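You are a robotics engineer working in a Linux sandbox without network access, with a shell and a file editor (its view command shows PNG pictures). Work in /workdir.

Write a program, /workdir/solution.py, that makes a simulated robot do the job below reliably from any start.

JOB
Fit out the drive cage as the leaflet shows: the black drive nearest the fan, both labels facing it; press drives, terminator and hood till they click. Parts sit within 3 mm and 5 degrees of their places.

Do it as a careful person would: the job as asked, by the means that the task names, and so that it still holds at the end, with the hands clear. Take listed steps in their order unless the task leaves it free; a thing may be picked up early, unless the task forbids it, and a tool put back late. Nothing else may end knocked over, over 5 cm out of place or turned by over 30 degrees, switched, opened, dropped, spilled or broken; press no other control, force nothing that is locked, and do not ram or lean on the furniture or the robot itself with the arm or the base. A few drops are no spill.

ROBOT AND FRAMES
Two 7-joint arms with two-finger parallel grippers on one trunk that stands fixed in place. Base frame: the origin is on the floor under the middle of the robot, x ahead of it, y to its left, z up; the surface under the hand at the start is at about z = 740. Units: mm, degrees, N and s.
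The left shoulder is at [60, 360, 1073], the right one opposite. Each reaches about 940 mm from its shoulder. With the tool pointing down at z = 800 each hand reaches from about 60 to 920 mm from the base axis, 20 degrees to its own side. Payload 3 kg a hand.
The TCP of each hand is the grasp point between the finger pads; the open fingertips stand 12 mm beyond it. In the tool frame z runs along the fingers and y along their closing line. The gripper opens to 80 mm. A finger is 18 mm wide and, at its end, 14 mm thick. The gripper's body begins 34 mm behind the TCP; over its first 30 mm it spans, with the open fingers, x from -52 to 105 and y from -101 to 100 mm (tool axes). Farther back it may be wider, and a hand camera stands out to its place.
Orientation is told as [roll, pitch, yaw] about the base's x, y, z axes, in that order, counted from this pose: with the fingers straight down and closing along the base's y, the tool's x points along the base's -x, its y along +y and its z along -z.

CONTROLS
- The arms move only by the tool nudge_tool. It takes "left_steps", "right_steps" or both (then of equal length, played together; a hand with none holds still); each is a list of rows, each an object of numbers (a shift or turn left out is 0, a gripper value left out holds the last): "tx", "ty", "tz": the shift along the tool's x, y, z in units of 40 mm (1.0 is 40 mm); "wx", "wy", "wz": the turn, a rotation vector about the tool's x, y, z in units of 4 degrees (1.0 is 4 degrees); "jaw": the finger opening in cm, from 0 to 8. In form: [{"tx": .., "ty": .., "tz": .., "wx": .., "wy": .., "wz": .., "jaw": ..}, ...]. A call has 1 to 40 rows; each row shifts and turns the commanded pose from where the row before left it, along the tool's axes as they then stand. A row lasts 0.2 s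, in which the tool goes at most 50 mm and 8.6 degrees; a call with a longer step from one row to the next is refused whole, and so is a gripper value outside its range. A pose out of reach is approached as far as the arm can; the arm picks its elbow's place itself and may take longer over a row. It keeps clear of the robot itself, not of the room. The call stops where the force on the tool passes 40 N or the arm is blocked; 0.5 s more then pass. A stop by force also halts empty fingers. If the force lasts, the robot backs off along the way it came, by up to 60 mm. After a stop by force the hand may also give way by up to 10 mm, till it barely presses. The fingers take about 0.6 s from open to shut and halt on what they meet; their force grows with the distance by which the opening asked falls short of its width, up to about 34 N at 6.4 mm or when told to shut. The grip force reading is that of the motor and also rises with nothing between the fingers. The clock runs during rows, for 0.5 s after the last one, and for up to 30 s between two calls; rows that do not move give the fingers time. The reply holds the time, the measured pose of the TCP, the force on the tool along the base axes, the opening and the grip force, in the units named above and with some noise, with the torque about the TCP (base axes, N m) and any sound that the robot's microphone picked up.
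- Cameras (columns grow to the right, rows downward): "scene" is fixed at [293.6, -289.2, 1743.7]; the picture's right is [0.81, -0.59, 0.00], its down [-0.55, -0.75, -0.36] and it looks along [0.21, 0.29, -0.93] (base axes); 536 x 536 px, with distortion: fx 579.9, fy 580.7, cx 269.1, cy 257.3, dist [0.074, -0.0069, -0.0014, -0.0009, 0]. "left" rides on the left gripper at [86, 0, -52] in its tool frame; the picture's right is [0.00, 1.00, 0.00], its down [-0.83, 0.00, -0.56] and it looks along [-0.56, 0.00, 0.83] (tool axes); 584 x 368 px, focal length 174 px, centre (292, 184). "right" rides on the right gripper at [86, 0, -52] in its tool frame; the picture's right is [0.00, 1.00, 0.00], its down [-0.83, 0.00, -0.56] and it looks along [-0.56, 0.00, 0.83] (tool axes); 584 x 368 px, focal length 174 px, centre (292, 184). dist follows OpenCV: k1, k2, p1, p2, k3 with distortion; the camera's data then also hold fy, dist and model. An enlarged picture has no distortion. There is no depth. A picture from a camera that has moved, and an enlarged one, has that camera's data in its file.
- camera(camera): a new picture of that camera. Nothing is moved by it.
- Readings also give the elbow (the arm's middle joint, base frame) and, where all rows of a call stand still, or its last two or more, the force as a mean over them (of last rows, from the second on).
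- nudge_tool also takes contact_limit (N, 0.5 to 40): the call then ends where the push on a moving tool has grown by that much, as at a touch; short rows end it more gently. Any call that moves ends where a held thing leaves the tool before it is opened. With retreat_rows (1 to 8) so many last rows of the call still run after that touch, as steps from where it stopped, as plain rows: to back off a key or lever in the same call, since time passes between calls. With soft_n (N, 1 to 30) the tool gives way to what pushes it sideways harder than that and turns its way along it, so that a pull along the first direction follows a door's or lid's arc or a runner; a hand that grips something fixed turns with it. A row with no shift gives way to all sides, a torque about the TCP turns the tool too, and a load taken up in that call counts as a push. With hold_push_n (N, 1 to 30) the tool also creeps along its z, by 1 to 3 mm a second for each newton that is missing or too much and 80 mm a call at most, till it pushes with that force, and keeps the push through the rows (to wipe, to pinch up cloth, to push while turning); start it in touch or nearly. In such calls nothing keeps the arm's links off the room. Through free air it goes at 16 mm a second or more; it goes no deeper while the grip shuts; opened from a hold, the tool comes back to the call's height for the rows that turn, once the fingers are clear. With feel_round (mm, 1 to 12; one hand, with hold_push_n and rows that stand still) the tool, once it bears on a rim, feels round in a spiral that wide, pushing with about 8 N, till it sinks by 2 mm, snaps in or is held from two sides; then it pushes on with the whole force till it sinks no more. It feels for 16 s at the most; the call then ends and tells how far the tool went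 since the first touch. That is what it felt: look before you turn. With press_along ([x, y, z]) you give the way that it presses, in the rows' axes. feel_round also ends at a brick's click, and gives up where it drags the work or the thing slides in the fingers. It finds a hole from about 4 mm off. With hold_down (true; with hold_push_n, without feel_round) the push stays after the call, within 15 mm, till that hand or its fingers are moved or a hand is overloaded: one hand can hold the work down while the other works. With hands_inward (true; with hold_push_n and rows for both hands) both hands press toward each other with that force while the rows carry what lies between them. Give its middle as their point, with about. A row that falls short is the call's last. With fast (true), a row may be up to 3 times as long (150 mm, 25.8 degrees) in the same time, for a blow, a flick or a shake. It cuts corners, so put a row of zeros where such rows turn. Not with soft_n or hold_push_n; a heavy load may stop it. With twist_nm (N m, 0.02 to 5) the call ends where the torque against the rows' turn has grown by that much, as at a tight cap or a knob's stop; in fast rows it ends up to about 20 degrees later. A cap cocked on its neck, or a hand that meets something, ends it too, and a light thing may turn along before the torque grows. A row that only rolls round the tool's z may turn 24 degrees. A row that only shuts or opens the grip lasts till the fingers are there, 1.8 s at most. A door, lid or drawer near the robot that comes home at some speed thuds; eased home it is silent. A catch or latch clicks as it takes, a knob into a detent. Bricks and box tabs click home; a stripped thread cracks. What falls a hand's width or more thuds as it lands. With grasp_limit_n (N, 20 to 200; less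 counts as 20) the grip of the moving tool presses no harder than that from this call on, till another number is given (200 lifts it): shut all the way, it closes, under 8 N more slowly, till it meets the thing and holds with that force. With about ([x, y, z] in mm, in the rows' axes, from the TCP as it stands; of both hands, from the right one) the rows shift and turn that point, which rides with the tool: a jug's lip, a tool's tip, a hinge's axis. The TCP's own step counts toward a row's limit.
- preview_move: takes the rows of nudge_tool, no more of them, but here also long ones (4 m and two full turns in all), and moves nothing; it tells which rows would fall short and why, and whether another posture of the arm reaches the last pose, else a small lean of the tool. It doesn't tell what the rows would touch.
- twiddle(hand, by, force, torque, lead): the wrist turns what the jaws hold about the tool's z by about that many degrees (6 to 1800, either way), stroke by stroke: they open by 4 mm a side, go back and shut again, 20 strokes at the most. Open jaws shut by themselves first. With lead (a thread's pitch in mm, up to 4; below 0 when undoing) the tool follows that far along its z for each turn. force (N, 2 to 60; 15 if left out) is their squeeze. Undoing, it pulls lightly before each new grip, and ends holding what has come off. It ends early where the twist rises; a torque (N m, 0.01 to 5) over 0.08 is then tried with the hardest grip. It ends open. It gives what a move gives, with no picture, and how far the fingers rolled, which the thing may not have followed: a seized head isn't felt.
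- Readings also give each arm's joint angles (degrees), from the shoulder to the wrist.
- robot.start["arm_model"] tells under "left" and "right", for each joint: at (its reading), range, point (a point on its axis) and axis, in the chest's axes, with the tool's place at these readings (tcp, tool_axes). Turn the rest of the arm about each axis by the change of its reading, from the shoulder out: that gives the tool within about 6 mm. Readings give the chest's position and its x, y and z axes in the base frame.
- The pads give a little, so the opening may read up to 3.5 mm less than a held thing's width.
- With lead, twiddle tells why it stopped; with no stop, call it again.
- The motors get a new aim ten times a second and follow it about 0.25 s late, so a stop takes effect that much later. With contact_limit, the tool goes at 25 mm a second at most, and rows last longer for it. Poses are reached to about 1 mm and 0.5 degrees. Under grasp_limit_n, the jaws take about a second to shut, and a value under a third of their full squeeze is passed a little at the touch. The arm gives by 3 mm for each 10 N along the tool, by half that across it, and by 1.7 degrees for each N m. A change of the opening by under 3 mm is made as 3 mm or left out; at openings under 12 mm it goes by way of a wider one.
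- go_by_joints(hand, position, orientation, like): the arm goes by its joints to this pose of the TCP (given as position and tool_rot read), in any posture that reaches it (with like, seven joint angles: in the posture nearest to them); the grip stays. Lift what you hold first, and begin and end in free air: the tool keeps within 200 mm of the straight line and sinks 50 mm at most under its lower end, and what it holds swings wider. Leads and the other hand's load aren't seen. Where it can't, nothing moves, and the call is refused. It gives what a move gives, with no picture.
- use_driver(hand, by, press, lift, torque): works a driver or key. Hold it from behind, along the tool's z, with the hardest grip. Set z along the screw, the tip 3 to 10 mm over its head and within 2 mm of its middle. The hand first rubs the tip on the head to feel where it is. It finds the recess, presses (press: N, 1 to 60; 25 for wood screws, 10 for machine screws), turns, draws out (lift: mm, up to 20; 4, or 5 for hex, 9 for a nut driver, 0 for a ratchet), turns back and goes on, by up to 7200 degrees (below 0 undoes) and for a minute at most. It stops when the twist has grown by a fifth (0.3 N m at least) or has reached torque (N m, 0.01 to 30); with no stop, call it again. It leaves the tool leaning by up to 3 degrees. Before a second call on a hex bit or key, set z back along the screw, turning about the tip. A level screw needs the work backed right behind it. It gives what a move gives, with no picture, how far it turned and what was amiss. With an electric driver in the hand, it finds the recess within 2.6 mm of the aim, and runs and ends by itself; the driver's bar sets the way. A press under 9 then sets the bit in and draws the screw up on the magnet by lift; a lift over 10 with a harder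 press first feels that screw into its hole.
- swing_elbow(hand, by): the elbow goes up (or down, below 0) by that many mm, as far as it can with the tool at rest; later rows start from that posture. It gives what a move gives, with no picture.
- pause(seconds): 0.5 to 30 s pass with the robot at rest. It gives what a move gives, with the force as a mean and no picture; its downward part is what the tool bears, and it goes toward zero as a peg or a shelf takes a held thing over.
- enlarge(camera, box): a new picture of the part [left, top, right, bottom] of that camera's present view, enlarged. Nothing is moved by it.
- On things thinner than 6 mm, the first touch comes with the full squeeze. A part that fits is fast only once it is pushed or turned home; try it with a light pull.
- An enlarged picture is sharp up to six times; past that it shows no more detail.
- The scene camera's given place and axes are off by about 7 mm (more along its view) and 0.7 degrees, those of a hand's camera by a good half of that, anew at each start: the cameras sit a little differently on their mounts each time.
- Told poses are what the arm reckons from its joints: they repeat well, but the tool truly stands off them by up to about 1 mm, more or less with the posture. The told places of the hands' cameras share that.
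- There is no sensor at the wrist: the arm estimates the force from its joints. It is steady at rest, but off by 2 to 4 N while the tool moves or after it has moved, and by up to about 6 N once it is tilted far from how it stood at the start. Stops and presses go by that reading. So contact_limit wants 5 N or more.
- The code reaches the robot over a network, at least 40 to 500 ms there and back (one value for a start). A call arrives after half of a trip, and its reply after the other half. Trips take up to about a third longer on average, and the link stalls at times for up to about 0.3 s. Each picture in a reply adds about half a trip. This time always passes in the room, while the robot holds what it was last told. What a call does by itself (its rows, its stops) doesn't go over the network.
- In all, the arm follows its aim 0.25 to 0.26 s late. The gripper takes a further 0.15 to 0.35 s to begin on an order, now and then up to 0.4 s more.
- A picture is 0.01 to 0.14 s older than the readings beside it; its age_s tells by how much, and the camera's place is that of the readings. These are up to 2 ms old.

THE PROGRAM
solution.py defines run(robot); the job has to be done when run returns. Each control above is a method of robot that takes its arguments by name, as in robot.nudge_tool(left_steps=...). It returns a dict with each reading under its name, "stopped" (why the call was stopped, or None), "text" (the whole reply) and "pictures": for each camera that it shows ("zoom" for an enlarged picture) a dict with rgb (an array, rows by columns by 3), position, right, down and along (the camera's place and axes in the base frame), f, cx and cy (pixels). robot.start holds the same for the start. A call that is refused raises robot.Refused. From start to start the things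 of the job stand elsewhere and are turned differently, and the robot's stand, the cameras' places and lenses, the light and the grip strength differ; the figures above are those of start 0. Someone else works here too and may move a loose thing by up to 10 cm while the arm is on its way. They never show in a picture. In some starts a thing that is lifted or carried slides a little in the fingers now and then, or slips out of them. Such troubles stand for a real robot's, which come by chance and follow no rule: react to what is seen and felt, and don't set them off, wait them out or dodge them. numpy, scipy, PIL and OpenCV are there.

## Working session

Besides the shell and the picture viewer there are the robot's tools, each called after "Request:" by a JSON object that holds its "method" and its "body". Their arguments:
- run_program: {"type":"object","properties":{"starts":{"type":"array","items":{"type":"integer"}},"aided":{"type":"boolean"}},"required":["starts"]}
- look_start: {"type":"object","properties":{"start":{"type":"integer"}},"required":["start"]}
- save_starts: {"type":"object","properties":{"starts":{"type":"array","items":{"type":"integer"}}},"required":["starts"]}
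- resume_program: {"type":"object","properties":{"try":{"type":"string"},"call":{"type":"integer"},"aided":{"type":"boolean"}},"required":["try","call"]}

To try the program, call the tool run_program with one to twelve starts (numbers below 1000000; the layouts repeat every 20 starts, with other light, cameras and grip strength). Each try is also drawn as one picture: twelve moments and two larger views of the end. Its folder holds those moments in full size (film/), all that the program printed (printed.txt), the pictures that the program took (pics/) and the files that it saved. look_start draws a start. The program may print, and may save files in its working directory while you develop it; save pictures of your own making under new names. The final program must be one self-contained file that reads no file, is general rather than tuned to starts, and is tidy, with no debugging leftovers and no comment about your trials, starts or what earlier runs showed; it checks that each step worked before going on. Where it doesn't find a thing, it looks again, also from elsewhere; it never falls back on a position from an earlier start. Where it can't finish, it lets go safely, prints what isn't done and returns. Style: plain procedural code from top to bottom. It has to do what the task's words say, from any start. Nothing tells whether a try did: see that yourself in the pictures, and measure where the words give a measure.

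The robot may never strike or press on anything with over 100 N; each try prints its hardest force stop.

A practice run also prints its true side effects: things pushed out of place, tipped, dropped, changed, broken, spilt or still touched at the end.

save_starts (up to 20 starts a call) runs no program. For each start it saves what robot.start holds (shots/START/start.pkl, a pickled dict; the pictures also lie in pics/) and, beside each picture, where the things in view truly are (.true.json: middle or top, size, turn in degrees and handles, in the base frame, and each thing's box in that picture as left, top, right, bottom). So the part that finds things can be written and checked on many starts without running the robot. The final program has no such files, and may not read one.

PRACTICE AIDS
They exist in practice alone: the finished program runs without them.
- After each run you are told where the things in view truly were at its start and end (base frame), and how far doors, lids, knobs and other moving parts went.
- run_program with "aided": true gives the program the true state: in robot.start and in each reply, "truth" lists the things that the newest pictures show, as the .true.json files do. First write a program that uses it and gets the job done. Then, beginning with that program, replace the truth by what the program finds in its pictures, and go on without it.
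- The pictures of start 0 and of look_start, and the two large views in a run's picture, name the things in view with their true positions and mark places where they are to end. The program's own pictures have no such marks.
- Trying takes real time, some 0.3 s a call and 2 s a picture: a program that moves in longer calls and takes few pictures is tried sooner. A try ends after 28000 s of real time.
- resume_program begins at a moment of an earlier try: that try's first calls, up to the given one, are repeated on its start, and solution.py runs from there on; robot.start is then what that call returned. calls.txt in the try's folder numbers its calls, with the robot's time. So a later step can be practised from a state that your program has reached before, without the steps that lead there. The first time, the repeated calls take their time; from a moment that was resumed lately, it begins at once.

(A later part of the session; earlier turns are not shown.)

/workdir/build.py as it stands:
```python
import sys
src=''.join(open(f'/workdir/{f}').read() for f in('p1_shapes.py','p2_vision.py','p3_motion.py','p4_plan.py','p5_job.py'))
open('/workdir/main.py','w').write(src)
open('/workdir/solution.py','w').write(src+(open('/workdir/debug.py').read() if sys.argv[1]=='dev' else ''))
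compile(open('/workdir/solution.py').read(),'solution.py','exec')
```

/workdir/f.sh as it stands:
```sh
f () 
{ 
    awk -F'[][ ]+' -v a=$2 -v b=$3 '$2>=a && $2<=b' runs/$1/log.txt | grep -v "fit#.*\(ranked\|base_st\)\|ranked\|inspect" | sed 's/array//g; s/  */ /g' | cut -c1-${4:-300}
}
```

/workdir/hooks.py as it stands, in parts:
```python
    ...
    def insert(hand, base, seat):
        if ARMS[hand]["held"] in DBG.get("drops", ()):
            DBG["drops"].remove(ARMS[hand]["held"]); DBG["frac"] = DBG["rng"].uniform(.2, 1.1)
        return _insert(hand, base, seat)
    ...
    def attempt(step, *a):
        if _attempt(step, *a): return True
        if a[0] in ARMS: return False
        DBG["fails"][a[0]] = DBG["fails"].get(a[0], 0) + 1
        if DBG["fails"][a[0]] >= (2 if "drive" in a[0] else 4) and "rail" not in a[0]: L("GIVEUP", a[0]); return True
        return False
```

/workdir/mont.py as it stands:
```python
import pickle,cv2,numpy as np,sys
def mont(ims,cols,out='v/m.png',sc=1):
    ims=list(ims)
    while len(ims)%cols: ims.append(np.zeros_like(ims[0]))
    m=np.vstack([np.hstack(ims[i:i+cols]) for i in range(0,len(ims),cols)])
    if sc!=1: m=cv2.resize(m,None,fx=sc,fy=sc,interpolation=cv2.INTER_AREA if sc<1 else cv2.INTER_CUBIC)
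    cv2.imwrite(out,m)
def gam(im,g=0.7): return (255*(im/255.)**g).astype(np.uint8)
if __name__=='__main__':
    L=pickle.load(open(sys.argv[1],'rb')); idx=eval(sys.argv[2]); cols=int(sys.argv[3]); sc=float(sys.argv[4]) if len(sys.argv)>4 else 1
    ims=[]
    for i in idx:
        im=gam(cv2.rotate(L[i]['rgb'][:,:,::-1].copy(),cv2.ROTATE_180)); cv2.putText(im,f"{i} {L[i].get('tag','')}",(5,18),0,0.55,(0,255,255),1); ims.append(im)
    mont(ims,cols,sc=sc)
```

```bash
cd /workdir && . ./f.sh; f 031_start105 254 280 200; grep "hood" runs/031_start109/log.txt | sed 's/  */ /g' | head -8 | cut -c1-200; grep -h "sink ->" runs/031*/log.txt runs/028*/log.txt | awk '{print $NF}' | sort -n | uniq -c | awk '{printf "%s:%s ",$2,$1}'
```

```text
[254 485] fit#113 seated black drive pic62 f=405 share=0.49 d= [ 0.05 0.01 0.45 0.01 -0.03 -0.01]
[254 485] fit#114 seated black drive pic62 f=405 share=0.49 d= [ 0.13 0.19 0.51 0.14 -0.1 -0.02]
[254 485] seated -> True
[254 485] install =========== fan
[254 485] next_leg -> ('', 'right', 'cost', 3.5, 'w', 29, 'skew', ([-0., -0., -0.]), 'lean', [20, 20], 'to', 'cage', ([ 0. , -67.45, 44.7 , 0. , 0. , 0. ]), 'tool on part', ([ 0. , 0. , 97.35, 0. , -2
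[257 489] fit#116 check_part fan pic64 f=648 share=0.78 d= [ 0.55 -0.08 0.06 0. 0.03 0. ]
[257 489] fit#117 check_part fan pic64 f=648 share=0.80 d= [ 0.3 -0.07 0.36 -0. 0.13 0. ]
[260 495] fit#118 check_part fan pic65 f=503 share=0.74 d= [ 0.5 -0.32 0.18 0. 0.06 -0.03]
[260 495] fit#119 check_part fan pic65 f=503 share=0.84 d= [ 0.05 -0.3 0.58 0.01 0.29 -0.06]
[263 501] way_up -> [ 0.01 -0. 1. ]
[266 508] pick -> ('right', 'w', 29.7, 'F', [1.0, 0.4, -0.8], ([ 0. , 0.8 , 96.87, 0. , -20.32, 90. ]), 'sag', 0, [49, 57, -7, 61, -11, 49, 54])
[268 513] fit#120 measure fan pic66 f=232 share=0.86 d= [ 0.8 1.5 -0.42 0.15 0.9 -0.01]
[268 513] fit#121 measure fan pic66 f=232 share=0.86 d= [ 0.79 1.5 -0.43 0.15 0.89 -0.01]
[268 513] fit#122 measure fan pic66 f=232 share=0.86 d= [ 0.92 1.5 -0.4 0.14 1. 0. ]
[268 513] measure -> err [1.13 0.48 1.25] tilt 1/1 at [ 729. -175. 979.] zrow [0. 0.02 1. ]
[273 520] fit#124 measure fan pic67 f=243 share=0.85 d= [ 1.25 0.74 -0.02 0.18 0.98 -0.17]
[273 520] fit#125 measure fan pic67 f=243 share=0.85 d= [ 1.25 0.74 -0.02 0.18 0.98 -0.17]
[273 520] fit#126 measure fan pic67 f=243 share=0.86 d= [ 1.39 0.75 0.01 0.17 1.09 -0.16]
[273 520] measure -> err [1.5 0.05 0.56] tilt 0/0 at [ 728. -174. 943.] zrow [-0. 0.01 1. ]
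[276 523] align -> (([ 0.45, -0.33, 106.98, 0.35, 0.21, -0.16]), 'sag', 2, [-3, 27, 18, 97, 13, 50, -74])
[277 530] nudge right 35 7 F [-1.5, -0.5, 0.6] w 29.7 z 885.5 TOUCH 
[277 530] sink -> 3.5
[277 530] insert -> [-0.24 1.35 3.48 0.35 0.21 -0.16]
[ 25 41] fit#11 take_stock hood pic11 f=352 share=0.63 d= [ 3.14 -1.61 -0. -0.01 -0. 0.31]
[323 609] install =========== hood
[327 615] fit#159 check_part hood pic72 f=525 share=0.36 d= [-0.5 -1.64 -0. 0. -0.01 0.3 ]
[327 615] fit#160 check_part hood pic72 f=525 share=0.86 d= [ 0.19 -9.57 -0.11 -0.32 -0.07 0.34]
[327 615] TROUBLE in pick the hood is not where it was
[327 615] TROUBLE in install the hood is not where it was
[327 615] PRINT Trouble: the hood is not where it was.
[327 615] install =========== hood
-0.9:1 -0.8:1 -0.7:6 -0.6:2 -0.5:5 -0.4:9 -0.3:12 -0.2:16 -0.1:9 -0.0:5 0.0:7 0.1:9 0.2:8 0.3:9 0.4:3 0.5:5 0.6:12 0.7:8 0.8:8 0.9:2 1.0:7 1.1:9 1.2:9 1.3:8 1.4:8 1.5:8 1.6:5 1.7:6 1.8:2 1.9:2 2.0:2 2.2:1 2.3:1 2.5:1 3.5:1 3.9:1 4.2:1 4.3:1 4.4:1 4.5:5 4.6:3 4.7:1 4.8:2 4.9:3 5.0:1 5.1:1 5.5:1 6.0:1 6.7:1 7.0:1 7.1:1 7.2:1 7.3:1 11.1:1 
```

```bash
cd /workdir && OMP_NUM_THREADS=1 python3 ov.py 031_start105 "[129,132]" 2 1.1 && cp v/m.png v/m0.png && OMP_NUM_THREADS=1 python3 ov.py 031_start109 "[159,108]" 2 1.1 && python3 -c "
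import cv2,numpy as np
cv2.imwrite('v/m.png',np.vstack([cv2.imread('v/m0.png'),cv2.imread('v/m.png')]))"
```

```text
(no output)
```

View /workdir/v/m.png

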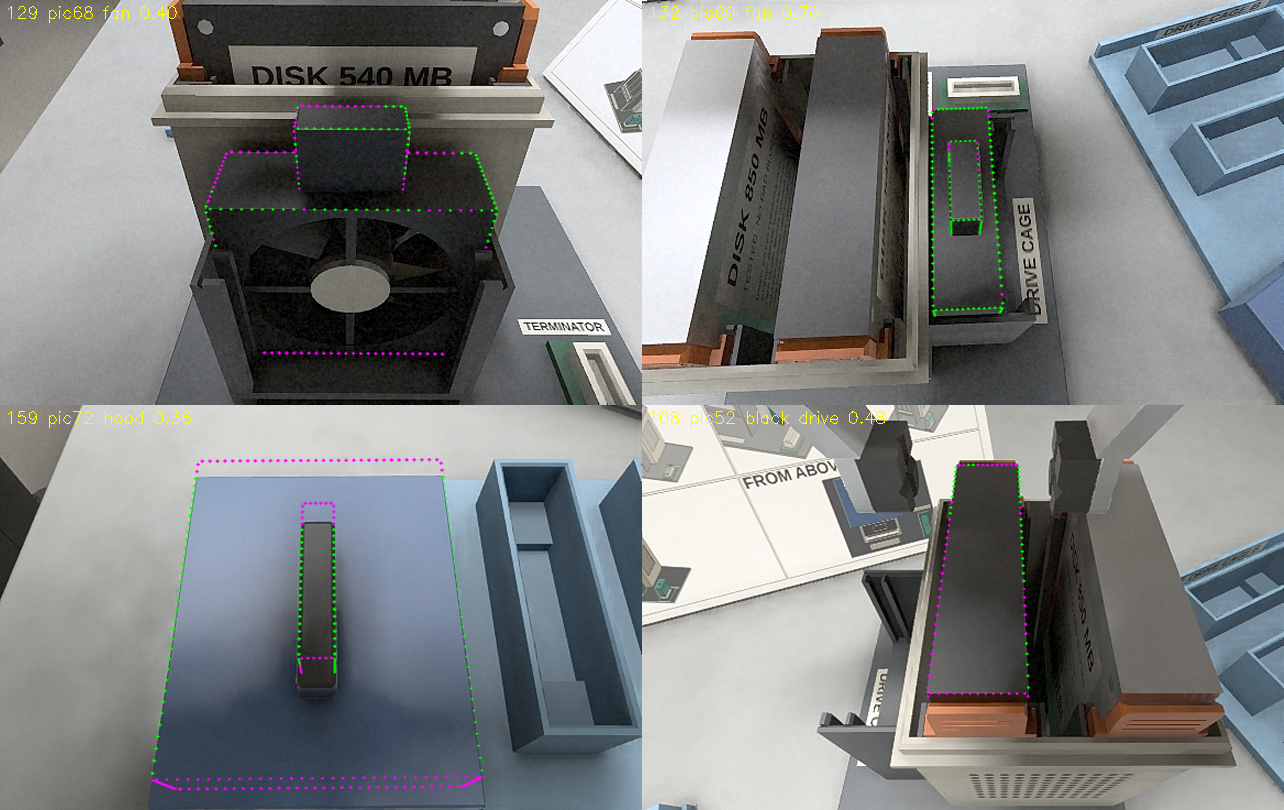

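```bash
cd /workdir && cp p?_*.py bak_c8a/ && echo "RAILS" > DROPS && echo "RAILS" > ONLY && sed -i 's/DBG\["rng"\].uniform(.2, 1.1)/DBG["rng"].uniform(*FRAC)/' hooks.py && sed -i 's/^# ---- practice drops.*/FRAC = (.7, 1.05)\n&/' hooks.py && sed -i 's/if DBG\["fails"\]\[a\[0\]\] >= (2 if "drive" in a\[0\] else 4) and "rail" not in a\[0\]/if DBG["fails"][a[0]] >= (2 if "drive" in a[0] else 5)/' hooks.py && tail -3 hooks.py && python3 build.py dev
```

```text
        DBG["fails"][a[0]] = DBG["fails"].get(a[0], 0) + 1
        if DBG["fails"][a[0]] >= (2 if "drive" in a[0] else 5): L("GIVEUP", a[0]); return True
        return False
```

Request:
{"method": "run_program", "body": {"starts": [10,12,14,15,17,19,21,23], "aided": true}}

```text
start 10: the program ran to its end; ended at 1386 s after 584 calls; force stops 0; side effects: none; picture: runs/032_start10/film.png
truly, at the start (base frame, mm): drive cage middle [621.0, 80.0, 812.0], turned -101.0 degrees; guide rail middle [630.0, 420.0, 823.0], turned 97.0 degrees; guide rail middle [636.0, 369.0, 823.0], turned 97.0 degrees; guide rail middle [642.0, 317.0, 823.0], turned -83.0 degrees; guide rail middle [648.0, 265.0, 823.0], turned -83.0 degrees; fan cassette middle [545.0, 384.0, 801.0], turned -83.0 degrees; dust filter middle [557.0, 281.0, 801.0], turned -83.0 degrees; silver disk drive middle [718.0, -146.0, 828.0], turned -85.0 degrees; black disk drive middle [658.0, -151.0, 828.0], turned -85.0 degrees; terminator middle [603.0, -258.0, 771.0], turned -85.0 degrees; cage hood middle [528.0, -116.0, 775.0], turned -175.0 degrees; rail holder middle [601.0, 339.0, 762.0], turned -83.0 degrees; drive holder middle [636.0, -183.0, 765.0], turned -85.0 degrees
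truly, at the end (base frame, mm): drive cage middle [623.0, 84.0, 812.0], turned -105.0 degrees; guide rail middle [646.0, 177.0, 820.0], turned 75.0 degrees; guide rail middle [697.0, 144.0, 833.0], turned 75.0 degrees; guide rail middle [623.0, 57.0, 833.0], turned -105.0 degrees; guide rail middle [637.0, 83.0, 820.0], turned -15.0 degrees; fan cassette middle [545.0, 384.0, 801.0], turned -83.0 degrees; dust filter middle [557.0, 281.0, 801.0], turned -83.0 degrees; silver disk drive middle [718.0, -146.0, 828.0], turned -85.0 degrees; black disk drive middle [658.0, -151.0, 828.0], turned -85.0 degrees; terminator middle [603.0, -258.0, 771.0], turned -85.0 degrees; cage hood middle [528.0, -116.0, 775.0], turned -175.0 degrees; drive holder middle [636.0, -183.0, 765.0], turned -85.0 degrees
The cage is fitted out.
real s 1662 pics 149 clicks 0

start 12: the program ran to its end; ended at 1601 s after 717 calls; force stops 0; side effects: cage fan on the floor; picture: runs/032_start12/film.png
truly, at the start (base frame, mm): drive cage middle [712.0, -90.0, 812.0], turned 119.0 degrees; guide rail middle [718.0, 266.0, 823.0], turned 88.0 degrees; guide rail middle [716.0, 214.0, 823.0], turned 88.0 degrees; guide rail middle [714.0, 162.0, 823.0], turned -92.0 degrees; guide rail middle [712.0, 110.0, 823.0], turned -92.0 degrees; fan cassette middle [629.0, 243.0, 801.0], turned -92.0 degrees; dust filter middle [625.0, 139.0, 801.0], turned -92.0 degrees; silver disk drive middle [743.0, -316.0, 828.0], turned -87.0 degrees; black disk drive middle [683.0, -318.0, 828.0], turned -87.0 degrees; terminator middle [624.0, -423.0, 771.0], turned -87.0 degrees; cage hood middle [559.0, -319.0, 777.0], turned 161.0 degrees; drive holder middle [660.0, -350.0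, 765.0], turned -87.0 degrees
truly, at the end (base frame, mm): drive cage middle [712.0, -91.0, 812.0], turned 119.0 degrees; guide rail middle [560.0, 441.0, 744.0], turned 3.0 degrees; guide rail middle [700.0, -185.0, 833.0], turned -60.0 degrees; guide rail middle [628.0, 163.0, 823.0], turned -100.0 degrees; guide rail middle [630.0, -559.0, 744.0], turned -60.0 degrees; fan cassette middle [301.0, -36.0, 12.0], turned 29.0 degrees; dust filter middle [737.0, 276.0, 801.0], turned 80.0 degrees; silver disk drive middle [743.0, -316.0, 828.0], turned -87.0 degrees; black disk drive middle [683.0, -318.0, 828.0], turned -87.0 degrees; terminator middle [624.0, -423.0, 771.0], turned -87.0 degrees; cage hood middle [559.0, -319.0, 777.0], turned 161.0 degrees
The cage is fitted out.
real s 2047 pics 190 clicks 0

start 14: the program ran to its end; ended at 1378 s after 565 calls; force stops 0; side effects: none; picture: runs/032_start14/film.png
truly, at the start (base frame, mm): drive cage middle [579.0, -59.0, 812.0], turned 164.0 degrees; guide rail middle [587.0, 270.0, 823.0], turned 88.0 degrees; guide rail middle [586.0, 218.0, 823.0], turned 88.0 degrees; guide rail middle [584.0, 166.0, 823.0], turned -92.0 degrees; guide rail middle [583.0, 114.0, 823.0], turned -92.0 degrees; fan cassette middle [499.0, 246.0, 801.0], turned -92.0 degrees; dust filter middle [496.0, 142.0, 801.0], turned -92.0 degrees; silver disk drive middle [650.0, -324.0, 828.0], turned -88.0 degrees; black disk drive middle [591.0, -326.0, 828.0], turned -88.0 degrees; terminator middle [530.0, -430.0, 771.0], turned -88.0 degrees; cage hood middle [445.0, -301.0, 774.0], turned 53.0 degrees; drive holder middle [568.0, -357.0, 765.0], turned -88.0 degrees; rail holder middle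 [547.0, 193.0, 762.0], turned -92.0 degrees
truly, at the end (base frame, mm): drive cage middle [579.0, -59.0, 812.0], turned 164.0 degrees; guide rail middle [551.0, -58.0, 833.0], turned 164.0 degrees; guide rail middle [636.0, -135.0, 833.0], turned -16.0 degrees; guide rail middle [592.0, -95.0, 812.0], turned -16.0 degrees; guide rail middle [476.0, 459.0, 744.0], turned 12.0 degrees; fan cassette middle [499.0, 246.0, 801.0], turned -92.0 degrees; dust filter middle [496.0, 142.0, 801.0], turned -92.0 degrees; silver disk drive middle [650.0, -324.0, 828.0], turned -88.0 degrees; black disk drive middle [591.0, -326.0, 828.0], turned -88.0 degrees; terminator middle [530.0, -430.0, 771.0], turned -88.0 degrees; cage hood middle [445.0, -301.0, 774.0], turned 53.0 degrees; drive holder middle [568.0, -357.0, 765.0], turned -88.0 degrees
The cage is fitted out.
real s 1823 pics 148 clicks 0

start 15: the program ran to its end; ended at 1360 s after 584 calls; force stops 2, the hardest at 40 N; side effects: none; picture: runs/032_start15/film.png
truly, at the start (base frame, mm): drive cage middle [590.0, 28.0, 812.0], turned -19.0 degrees; guide rail middle [617.0, 359.0, 823.0], turned 70.0 degrees; guide rail middle [599.0, 311.0, 823.0], turned 70.0 degrees; guide rail middle [581.0, 262.0, 823.0], turned -110.0 degrees; guide rail middle [563.0, 213.0, 823.0], turned -110.0 degrees; fan cassette middle [563.0, 369.0, 801.0], turned 78.0 degrees; dust filter middle [490.0, 268.0, 801.0], turned -110.0 degrees; silver disk drive middle [660.0, -206.0, 828.0], turned -83.0 degrees; black disk drive middle [600.0, -213.0, 828.0], turned -83.0 degrees; terminator middle [548.0, -321.0, 771.0], turned -83.0 degrees; cage hood middle [511.0, -223.0, 777.0],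 turned -83.0 degrees; drive holder middle [580.0, -245.0, 765.0], turned -83.0 degrees; rail holder middle [555.0, 299.0, 762.0], turned -110.0 degrees
truly, at the end (base frame, mm): drive cage middle [590.0, 28.0, 812.0], turned -19.0 degrees; guide rail middle [617.0, 26.0, 833.0], turned -19.0 degrees; guide rail middle [633.0, 73.0, 833.0], turned -19.0 degrees; guide rail middle [581.0, 63.0, 806.0], turned 150.0 degrees; guide rail middle [536.0, 107.0, 833.0], turned 161.0 degrees; fan cassette middle [563.0, 369.0, 801.0], turned 78.0 degrees; dust filter middle [490.0, 268.0, 801.0], turned -110.0 degrees; silver disk drive middle [660.0, -206.0, 828.0], turned -83.0 degrees; black disk drive middle [600.0, -213.0, 828.0], turned -83.0 degrees; terminator middle [548.0, -321.0, 771.0], turned -83.0 degrees; cage hood middle [511.0, -223.0, 777.0], turned -83.0 degrees; drive holder middle [580.0, -245.0, 765.0], turned -83.0 degrees
The cage is fitted out.
real s 1713 pics 144 clicks 0

start 17: the program ran to its end; ended at 1148 s after 436 calls; force stops 1, the hardest at 40 N; side effects: none; picture: runs/032_start17/film.png
truly, at the start (base frame, mm): drive cage middle [541.0, -72.0, 812.0], turned -98.0 degrees; guide rail middle [540.0, 270.0, 823.0], turned 88.0 degrees; guide rail middle [538.0, 218.0, 823.0], turned 88.0 degrees; guide rail middle [536.0, 166.0, 823.0], turned -92.0 degrees; guide rail middle [534.0, 114.0, 823.0], turned -92.0 degrees; fan cassette middle [451.0, 247.0, 801.0], turned -92.0 degrees; dust filter middle [447.0, 143.0, 801.0], turned -92.0 degrees; silver disk drive middle [618.0, -339.0, 828.0], turned -93.0 degrees; black disk drive middle [558.0, -335.0, 828.0], turned -93.0 degrees; terminator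 middle [489.0, -434.0, 771.0], turned -93.0 degrees; cage hood middle [436.0, -280.0, 775.0], turned 179.0 degrees; rail holder middle [499.0, 193.0, 762.0], turned -92.0 degrees; drive holder middle [532.0, -364.0, 765.0], turned -93.0 degrees; drive cage leaflet middle [851.0, -72.0, 873.0], turned -81.0 degrees
truly, at the end (base frame, mm): drive cage middle [538.0, -69.0, 812.0], turned -103.0 degrees; guide rail middle [563.0, 4.0, 833.0], turned 77.0 degrees; guide rail middle [611.0, -7.0, 833.0], turned 77.0 degrees; guide rail middle [553.0, -65.0, 823.0], turned 179.0 degrees; guide rail middle [581.0, -51.0, 812.0], turned -108.0 degrees; fan cassette middle [450.0, 248.0, 801.0], turned -93.0 degrees; dust filter middle [446.0, 144.0, 801.0], turned -93.0 degrees; silver disk drive middle [618.0, -339.0, 828.0], turned -93.0 degrees; black disk drive middle [558.0, -335.0, 828.0], turned -93.0 degrees; terminator middle [489.0, -434.0, 771.0], turned -93.0 degrees; cage hood middle [436.0, -280.0, 775.0], turned 179.0 degrees; drive holder middle [532.0, -364.0, 765.0], turned -93.0 degrees
The cage is fitted out.
real s 1525 pics 133 clicks 0

start 19: the program ran to its end; ended at 1653 s after 603 calls; force stops 0; side effects: none; picture: runs/032_start19/film.png
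truly, at the start (base frame, mm): drive cage middle [698.0, -92.0, 812.0], turned 104.0 degrees; guide rail middle [693.0, 268.0, 823.0], turned 77.0 degrees; guide rail middle [682.0, 217.0, 823.0], turned 77.0 degrees; guide rail middle [670.0, 166.0, 823.0], turned -103.0 degrees; guide rail middle [659.0, 115.0, 823.0], turned -103.0 degrees; fan cassette middle [602.0, 262.0, 801.0], turned -103.0 degrees; dust filter middle [579.0, 160.0, 801.0], turned -103.0 degrees; silver disk drive middle [741.0, -322.0, 828.0], turned -94.0 degrees; black disk drive middle [681.0, -318.0, 828.0], turned -94.0 degrees; terminator middle [610.0, -415.0, 771.0], turned -94.0 degrees; cage hood middle [552.0, -322.0, 777.0], turned -173.0 degrees; drive holder middle [655.0, -346.0, 765.0], turned -94.0 degrees; rail holder middle [639.0, 200.0, 762.0], turned -103.0 degrees
truly, at the end (base frame, mm): drive cage middle [698.0, -92.0, 812.0], turned 104.0 degrees; guide rail middle [685.0, -68.0, 833.0], turned 104.0 degrees; guide rail middle [636.0, -79.0, 833.0], turned 104.0 degrees; guide rail middle [661.0, -179.0, 833.0], turned -76.0 degrees; guide rail middle [710.0, -168.0, 833.0], turned -76.0 degrees; fan cassette middle [602.0, 262.0, 801.0], turned -103.0 degrees; dust filter middle [579.0, 160.0, 801.0], turned -103.0 degrees; silver disk drive middle [741.0, -322.0, 828.0], turned -94.0 degrees; black disk drive middle [681.0, -318.0, 828.0], turned -94.0 degrees; terminator middle [610.0, -415.0, 771.0], turned -94.0 degrees; cage hood middle [552.0, -322.0, 777.0], turned -173.0 degrees
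The cage is fitted out.
real s 1992 pics 143 clicks 0

start 21: the program ran to its end; ended at 1600 s after 583 calls; force stops 1, the hardest at 40 N; side effects: none; picture: runs/032_start21/film.png
truly, at the start (base frame, mm): drive cage middle [674.0, -81.0, 812.0], turned -91.0 degrees; guide rail middle [714.0, 266.0, 823.0], turned 83.0 degrees; guide rail middle [708.0, 215.0, 823.0], turned 83.0 degrees; guide rail middle [701.0, 163.0, 823.0], turned -97.0 degrees; guide rail middle [695.0, 112.0, 823.0], turned -97.0 degrees; fan cassette middle [623.0, 251.0, 801.0], turned -97.0 degrees; dust filter middle [611.0, 148.0, 801.0], turned -97.0 degrees; silver disk drive middle [742.0, -290.0, 828.0], turned -79.0 degrees; black disk drive middle [683.0, -302.0, 828.0], turned -79.0 degrees; terminator middle [640.0, -415.0, 771.0], turned -79.0 degrees; cage hood middle [557.0, -288.0, 775.0], turned -79.0 degrees; rail holder middle [667.0, 194.0, 762.0], turned -97.0 degrees; drive holder middle [665.0, -336.0, 765.0], turned -79.0 degrees
truly, at the end (base frame, mm): drive cage middle [680.0, -81.0, 812.0], turned -94.0 degrees; guide rail middle [808.0, 104.0, 744.0], turned -92.0 degrees; guide rail middle [708.0, 40.0, 803.0], turned 91.0 degrees; guide rail middle [685.0, -107.0, 833.0], turned -93.0 degrees; guide rail middle [736.0, -110.0, 833.0], turned -94.0 degrees; fan cassette middle [622.0, 253.0, 801.0], turned -97.0 degrees; dust filter middle [609.0, 150.0, 801.0], turned -97.0 degrees; silver disk drive middle [742.0, -291.0, 828.0], turned -79.0 degrees; black disk drive middle [683.0, -302.0, 828.0], turned -79.0 degrees; terminator middle [640.0, -415.0, 771.0], turned -79.0 degrees; cage hood middle [557.0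, -288.0, 775.0], turned -79.0 degrees
The cage is fitted out.
real s 2088 pics 153 clicks 0

start 23: the program ran to its end; ended at 571 s after 265 calls; force stops 0; side effects: none; picture: runs/032_start23/film.png
truly, at the start (base frame, mm): drive cage middle [727.0, 30.0, 812.0], turned 74.0 degrees; guide rail middle [708.0, 368.0, 823.0], turned 90.0 degrees; guide rail middle [708.0, 316.0, 823.0], turned 90.0 degrees; guide rail middle [708.0, 264.0, 823.0], turned -90.0 degrees; guide rail middle [708.0, 212.0, 823.0], turned -90.0 degrees; fan cassette middle [620.0, 342.0, 801.0], turned -90.0 degrees; dust filter middle [620.0, 238.0, 801.0], turned -90.0 degrees; silver disk drive middle [774.0, -200.0, 828.0], turned -85.0 degrees; black disk drive middle [714.0, -206.0, 828.0], turned -85.0 degrees; terminator middle [660.0, -313.0, 771.0], turned -85.0 degrees; cage hood middle [625.0, -214.0, 777.0], turned -85.0 degrees; drive holder middle [693.0, -238.0, 765.0], turned -85.0 degrees; rail holder middle [670.0, 290.0, 762.0], turned -90.0 degrees
truly, at the end (base frame, mm): drive cage middle [727.0, 30.0, 812.0], turned 74.0 degrees; guide rail middle [679.0, 71.0, 833.0], turned 74.0 degrees; guide rail middle [727.0, 57.0, 833.0], turned 74.0 degrees; guide rail middle [651.0, -28.0, 833.0], turned -106.0 degrees; guide rail middle [699.0, -42.0, 833.0], turned -106.0 degrees; fan cassette middle [620.0, 342.0, 801.0], turned -90.0 degrees; dust filter middle [620.0, 238.0, 801.0], turned -90.0 degrees; silver disk drive middle [774.0, -200.0, 828.0], turned -85.0 degrees; black disk drive middle [714.0, -206.0, 828.0], turned -85.0 degrees; terminator middle [660.0, -313.0, 771.0], turned -85.0 degrees; cage hood middle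 [625.0, -214.0, 777.0], turned -85.0 degrees
The cage is fitted out.
real s 693 pics 74 clicks 0
```

```bash
cd /workdir; python3 lg.py 032 0.0 | grep -v "cal\[" | grep -v "DROP.*slipped out of the fingers\]$" | sed 's/ zrow[^]]*]//g; s/<seek rail [1-4]@[0-9]*> //g; s/found:err/F/g; s/the rail [1-4] //g; s/stopped in row/row/; s/(the readings.*one *//' | cut -c1-420 | head -75
```

```text
## 032_start10 [584  1385] PRINT real s 1662 pics 149 clicks 0
[69] rail 1: NOTSEEN F [-0.48 -0.33 0.41] tilt 4/5 at [637. 174. 820.] {c6.7 w27 sk[0,-0,0] [1,5] 'rail holder'} !94[ the fingers missed the rail 1]
[108] rail 2: NOTSEEN F [-0.22 -0.06 0.41] tilt 88/88 at [688. 229. 763.] {c10.5 w8 sk[-17,-0,-0] [50,1] None} L sink 0.1p F [-0.35 0.08 0.14] tilt 90/90 at [657. 624. 756.] {c12.6 w8 sk[0,-0,0] [52,38] 'rail holder'} L sink 33.0 sink 34.9 sink 33.4 sink 33.0 sink 32.9 sink 35.0 !208[ does not go home] <put_back left@208> sink 3.0p
[234] rail 3: NOTSEEN F [-1.02 0.38 0.44] tilt 90/90 at [624. 78. 889.] {c11.6 w33 sk[-0,-0,7] [33,58] 'rail holder'} L sink 0.2 L sink 0.1 ok
[321] rail 4: NOTSEEN F [-1.39 1.45 -0.18] tilt 22/23 at [637. 82. 825.] NOWAY !344[ no arm can bring to its place]
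[344] rail 1: F [-0.36 -0.54 0.19] tilt 4/4 at [637. 173. 820.] {c6.3 w33 sk[0,0,-11] [1,5] 'rail holder'} !375[ does not come free]
[375] rail 1: F [-0.25 -0.89 -0.14] tilt 5/5 at [637. 175. 820.] {c6.2 w33 sk[0,0,-11] [6,1] 'rail holder'} !402[ does not come free]
[402] rail 2: F [-0.41 -0.06 0.56] tilt 90/90 at [655. 622. 757.] {c13.4 w8 sk[0,0,-0] [46,44] 'rail holder'} L sink 0.5 L sink 0.3 ok
[461] rail 4: F [-0.98 0.82 0.01] tilt 22/23 at [631. 90. 823.] {c6.6 w4 sk[12,-0,0] [21,8] 'rail holder'} !492[ does not come free]
[492] rail 4: F [-1.44 1.23 0.67] tilt 21/21 at [629. 91. 824.] {c6.0 w4 sk[7,-0,-2] [21,1] 'rail holder'} !525[ the fingers missed the rail 4]
[525] rail 1: F [-0.1 -0.56 0.29] tilt 5/5 at [639. 175. 820.] {c6.6 w27 sk[0,0,0] [0,5] 'rail holder'} !553[ the fingers missed the rail 1] GIVEUP
[553] rail 4: F [-0.66 0.62 0.33] tilt 21/21 at [629. 90. 823.] {c7.2 w4 sk[10,-0,6] [22,2] 'rail holder'} !581[ does not come free] GIVEUP
## 032_start12 [717  1601] PRINT real s 2047 pics 190 clicks 0
[76] rail 1: F [0.34 0.89 0.43] tilt 96/95 at [667. 330. 751.] {c13.0 w33 sk[0,-0,0] [41,54] 'rail holder'} L sink 17.9 <discover rail holder@120> !128[ the rail holder was not found] <put_back left@128> *thud
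[138] rail 2: <discover rail holder@142> !145[ the rail holder has moved]
[145] rail 2: !148[ is not where it was]
[163] rail 3: F [-0. 0.36 -0.67] tilt 90/90 at [712. 303. 753.] {c13.0 w27 sk[4,-0,17] [28,28] None} L sink 8.4p F [ 0.4 0.59 -0.25] tilt 90/90 at [561. 444. 744.] {c14.2 w33 sk[0,0,0] [26,63] 'rail holder'} L !279[ could not be lined up] <put_back left@279> sink 0.3p
[291] rail 4: {c6.6 w4 sk[-0,-0,0] [8,8] 'rail holder'} !306[ the fingers missed the rail 4]
[321] rail 1: !356[ was not found]
[356] rail 1: !384[ was not found]
[416] rail 2: F [0.59 0.71 0.21] tilt 90/90 at [ 631. -557. 744.] {c18.5 w33 sk[0,-0,0] [42,48] 'rail holder'} R !465[ could not be lined up] <put_back right@465> sink -0.2p
[480] rail 3: F [ 0.4 0.41 -0.31] tilt 90/90 at [560. 443. 744.] {c14.4 w27 sk[0,0,0] [27,63] 'rail holder'} !506[ the fingers missed the rail 3]
[506] rail 3: F [-0.21 -0.13 -0.43] tilt 90/90 at [561. 444. 744.] {c14.1 w33 sk[0,0,0] [28,61] 'rail holder'} L !550[ does not show in the hand] <put_back left@550> sink 0.5p
[567] rail 4: F [-0.07 0.08 -0.13] tilt 0/0 at [638. 212. 823.] R sink -0.4 ok
[615] rail 1: !638[ was not found] GIVEUP
[638] rail 2: F [0.9 0.97 0.25] tilt 90/90 at [ 632. -558. 744.] {c20.1 w33 sk[0,-0,0] [39,51] 'rail holder'} R !673[ does not show in the hand] <put_back right@673> sink -0.0p GIVEUP
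[691] rail 3: F [ 0.07 0.33 -0.21] tilt 90/90 at [560. 441. 744.] {c14.2 w27 sk[0,-0,0] [29,61] 'rail holder'} !715[ the fingers missed the rail 3] GIVEUP
## 032_start14 [565  1378] PRINT real s 1823 pics 148 clicks 0
[79] rail 1: NOTSEEN F [ 0.85 0.38 -0.08] tilt 90/90 at [491. 74. 756.] {c14.5 w4 sk[-7,0,-3] [50,40] 'rail holder'} R sink 0.7 L sink -0.4 ok
[183] rail 2: NOTSEEN !223[ was not found]
[233] rail 3: NOTSEEN F [ 0.68 0.23 -0.58] tilt 18/19 at [563. 4. 816.] R sink 0.5 ok
[295] rail 4: NOTSEEN F [ 0.81 0.22 -0.72] tilt 90/90 at [760. 67. 743.] NOWAY !332[ the left arm did not arrive (out of reach)]
[332] rail 2: NOTSEEN F [ 0.95 0.22 -0.04] tilt 37/37 at [593. -95. 812.] NOWAY !362[ no arm can bring to its place]
[362] rail 2: F [ 0.78 -0.3 -0.06] tilt 87/87 at [733. 64. 747.] NOWAY dragged !389[ lay where no hand could take it]
[389] rail 4: !407[ was not found]
[407] rail 4: F [ 1.01 0.18 -0.67] tilt 37/37 at [593. -95. 811.] NOWAY !429[ no arm can bring to its place]
[429] rail 2: F [ 0.56 -0.01 -0.62] tilt 90/90 at [686. 148. 743.] {c5.4 w33 sk[0,-0,0] [2,1] None} L sink 0.2p F [ 0.58 -0.11 -0.22] tilt 90/90 at [479. 460. 744.] {c13.1 w33 sk[0,0,0] [36,54] 'rail holder'} L sink 35.6 sink 35.5 sink 35.4 sink 35.6 sink 35.6 sink 35.6 !523[ does not go home] <put_back left@523> sink inf sink -3.0p GIVEUP
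[543] rail 4: F [0.74 0.21 0.04] tilt 37/37 at [593. -95. 812.] NOWAY !563[ no arm can bring to its place] GIVEUP
## 032_start15 [584  1360] PRINT real s 1713 pics 144 clicks 0
[72] rail 1: NOTSEEN F [ 0.49 -1.08 0.57] tilt 90/90 at [740. 202. 745.] NOWAY dragged !109[ lay where no hand could take it]
[120] rail 2: NOTSEEN F [ 0.02 -0.47 0.27] tilt 96/95 at [720. 168. 751.] {c4.8 w33 sk[0,-0,0] [3,3] None} L sink 3.2p F [ 0.98 -0.11 0.11] tilt 90/90 at [576. 554. 744.] {c13.1 w33 sk[0,-0,0] [31,59] 'rail holder'} L sink 35.3 sink 34.9 sink 34.8 sink 35.3 sink 34.9 sink 35.0 !237[ does not go home] <put_back left@237> sink -6.2p
[264] rail 3: NOTSEEN F [ 0.02 -0.17 -0.19] tilt 45/45 at [581. 66. 809.] NOWAY !293[ no arm can bring to its place]
[306] rail 4: NOTSEEN F [ 0.12 -0.8 -0.94] tilt 90/90 at [450. 56. 747.] {c16.1 w33 sk[7,0,7] [51,40] 'rail holder'} L sink 1.0 L sink -0.9 ok
[380] rail 1: F [-0.1 -0.53 -0.22] tilt 90/90 at [689. 165. 744.] {c13.8 w33 sk[0,-0,0] [25,65] 'rail holder'} L sink 0.1 L sink -0.2 ok
[446] rail 2: F [0.93 0.09 0.42] tilt 90/90 at [575. 554. 744.] {c13.4 w33 sk[0,-0,-1] [32,58] 'rail holder'} !!471[row 1 (left hand): the force on the tool passed its limit at 40 N (the readings are from after the ] L !475[ does not show in the hand] <put_back left@475> !!480[stopped in row 8 (left hand): the force on the tool passed its limit at 40 N (the readings are from after the ]
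[483] rail 2: F [ 0.13 -0.03 0.16] tilt 90/90 at [575. 554. 744.] {c13.3 w33 sk[-0,-0,-0] [33,57] 'rail holder'} L sink -0.5 L sink -0.2 ok
[545] rail 3: F [ 0.42 -0.4 0.33] tilt 48/48 at [581. 63. 806.] NOWAY !556[ no arm can bring to its place]
[556] rail 3: F [ 0.46 -0.3 0.42] tilt 47/48 at [581. 63. 806.] NOWAY !569[ no arm can bring to its place]
[569] rail 3: F [ 0.4 -0.08 0.56] tilt 48/48 at [581. 63. 807.] NOWAY !582[ no arm can bring to its place] GIVEUP
## 032_start17 [436  1148] PRINT real s 1525 pics 133 clicks 0
[70] rail 1: NOTSEEN F [-0.34 -0.75 0.98] tilt 88/88 at [568. 85. 764.] {c10.8 w8 sk[-18,0,0] [53,8] None} L sink 0.8p F [-0.06 -0.55 0.23] tilt 90/90 at [559. 456. 756.] {c10.3 w4 sk[-1,-0,0] [30,60] 'rail holder'} L sink 1.0 L sink 1.1 ok
[191] rail 2: ok
[204] rail 3: NOTSEEN F [ 1.91 -1.48 -0. ] tilt 19/19 at [554. -79. 830.] {c9.3 w8 sk[14,-0,-12] [19,3] 'rail holder'} !256[ does not come free]
[272] rail 4: NOTSEEN F [-0.28 -0.6 1.19] tilt 38/38 at [580. -45. 823.] NOWAY !298[ no arm can bring to its place]
[298] rail 3: NOTSEEN F [ 2.39 -1.69 -0.38] tilt 19/19 at [550. -78. 830.] {c8.9 w4 sk[-0,0,-14] [19,4] 'rail holder'} !!339[row 1 (right hand): the force on the tool passed its limit at 40 N (the readings are from after the] R !343[ does not show in the hand] <put_back right@343>
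[350] rail 3: !381[ was not found]
[381] rail 4: F [-0.07 0.07 1.12] tilt 43/43 at [581. -51. 813.] NOWAY !392[ no arm can bring to its place]
[392] rail 4: NOTSEEN F [ 2.27 -0.71 0.57] tilt 42/43 at [583. -52. 813.] NOWAY !410[ no arm can bring to its place]
[410] rail 3: !427[ was not found] GIVEUP
[427] rail 4: F [ 2.23 -0.62 0.45] tilt 42/43 at [583. -52. 812.] NOWAY !435[ no arm can bring to its place] GIVEUP
## 032_start19 [603  1653] PRINT real s 1992 pics 143 clicks 0
[71] rail 1: NOTSEEN F [-0.42 -0.82 0.08] tilt 90/90 at [661. 8. 751.] {c7.1 w33 sk[0,0,17] [3,2] None} L sink -0.1p F [-0.35 -0.66 0.34] tilt 89/90 at [663. 455. 744.] {c12.8 w33 sk[0,0,0] [40,49] 'rail holder'} L sink 0.4 L sink -0.2 ok
[197] rail 2: NOTSEEN F [ 0.48 -1.66 -0.1 ] tilt 89/89 at [ 655. -154. 889.] {c6.5 w33 sk[0,0,6] [6,4] None} L sink 0.1p F [-0.07 -0.74 -0.15] tilt 90/90 at [673. 454. 744.] {c13.2 w33 sk[0,0,0] [31,59] 'rail holder'} L !!264[row 35 (left hand): the held thing left the tool; the commanded pose is now the measured one {'hear] *thud !264[ slipped out of the fingers]
[280] rail 3: NOTSEEN F [-0.12 -0.7 0.14] tilt 90/89 at [ 644. -108. 889.] {c8.6 w27 sk[0,0,0] [55,35] 'rail holder'} R sink 34.7 sink 34.4 sink 0.9 R !!361[row 11 (right hand): the held thing left the tool; the commanded pose is now the measured one ] !361[ slipped out of the fingers]
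[371] rail 4: F [-0.7 -0.91 0.22] tilt 90/91 at [680. 27. 753.] {c5.8 w33 sk[0,-0,0] [16,13] None} R sink 3.8p F [ 0.51 -1.88 0.06] tilt 90/90 at [ 628. -565. 744.] {c18.5 w33 sk[0,-0,0] [38,52] 'rail holder'} R sink 1.0 R sink -0.5 ok
[487] rail 2: F [-0.45 -0.63 0.29] tilt 90/90 at [805. 241. 744.] {c7.5 w33 sk[0,-0,0] [8,8] None} L sink 0.5p F [-0.65 -0.53 0.55] tilt 90/90 at [712. 421. 745.] {c12.5 w33 sk[0,0,0] [40,50] 'rail holder'} L sink -0.3 L sink 0.6 ok
[600] rail 3: ok
## 032_start21 [583  1600] PRINT real s 2088 pics 153 clicks 0
[71] rail 1: NOTSEEN F [ 0.18 -1.7 1.14] tilt 20/21 at [736. 30. 810.] {c20.6 w33 sk[-10,0,31] [21,42] 'rail holder'} !!102[row 1 (left hand): the force on the tool passed its limit at 40 N (the readings are from after the ] !105[ the fingers missed the rail 1]
[117] rail 2: NOTSEEN F [ 0.47 -1.45 0.97] tilt 24/25 at [685. 32. 808.] {c7.3 w4 sk[14,0,-0] [24,1] 'rail holder'} !154[ the fingers missed the rail 2]
[165] rail 3: NOTSEEN F [-1.18 0.47 -0.09] tilt 90/90 at [ 740. -178. 751.] NOWAY !191[ no arm can bring to its place]
[204] rail 4: NOTSEEN F [-0.27 -1.78 0.76] tilt 90/89 at [733. -36. 890.] {c12.3 w33 sk[0,0,0] [47,43] 'rail holder'} L sink 0.1 R sink 0.0 ok
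[274] rail 1: F [ 0.52 -2.07 0.65] tilt 22/22 at [726. 29. 810.] NOWAY !285[ no arm can bring to its place]
[285] rail 1: F [ 0.32 -1.99 0.94] tilt 22/22 at [725. 29. 810.] {c9.0 w4 sk[15,-0,-0] [22,1] 'rail holder'} !315[ does not come free]
[315] rail 2: F [-0.08 -1.08 0.79] tilt 30/30 at [676. 44. 805.] {c20.4 w33 sk[0,-0,-28] [28,59] 'rail holder'} !338[ the fingers missed the rail 2]
```

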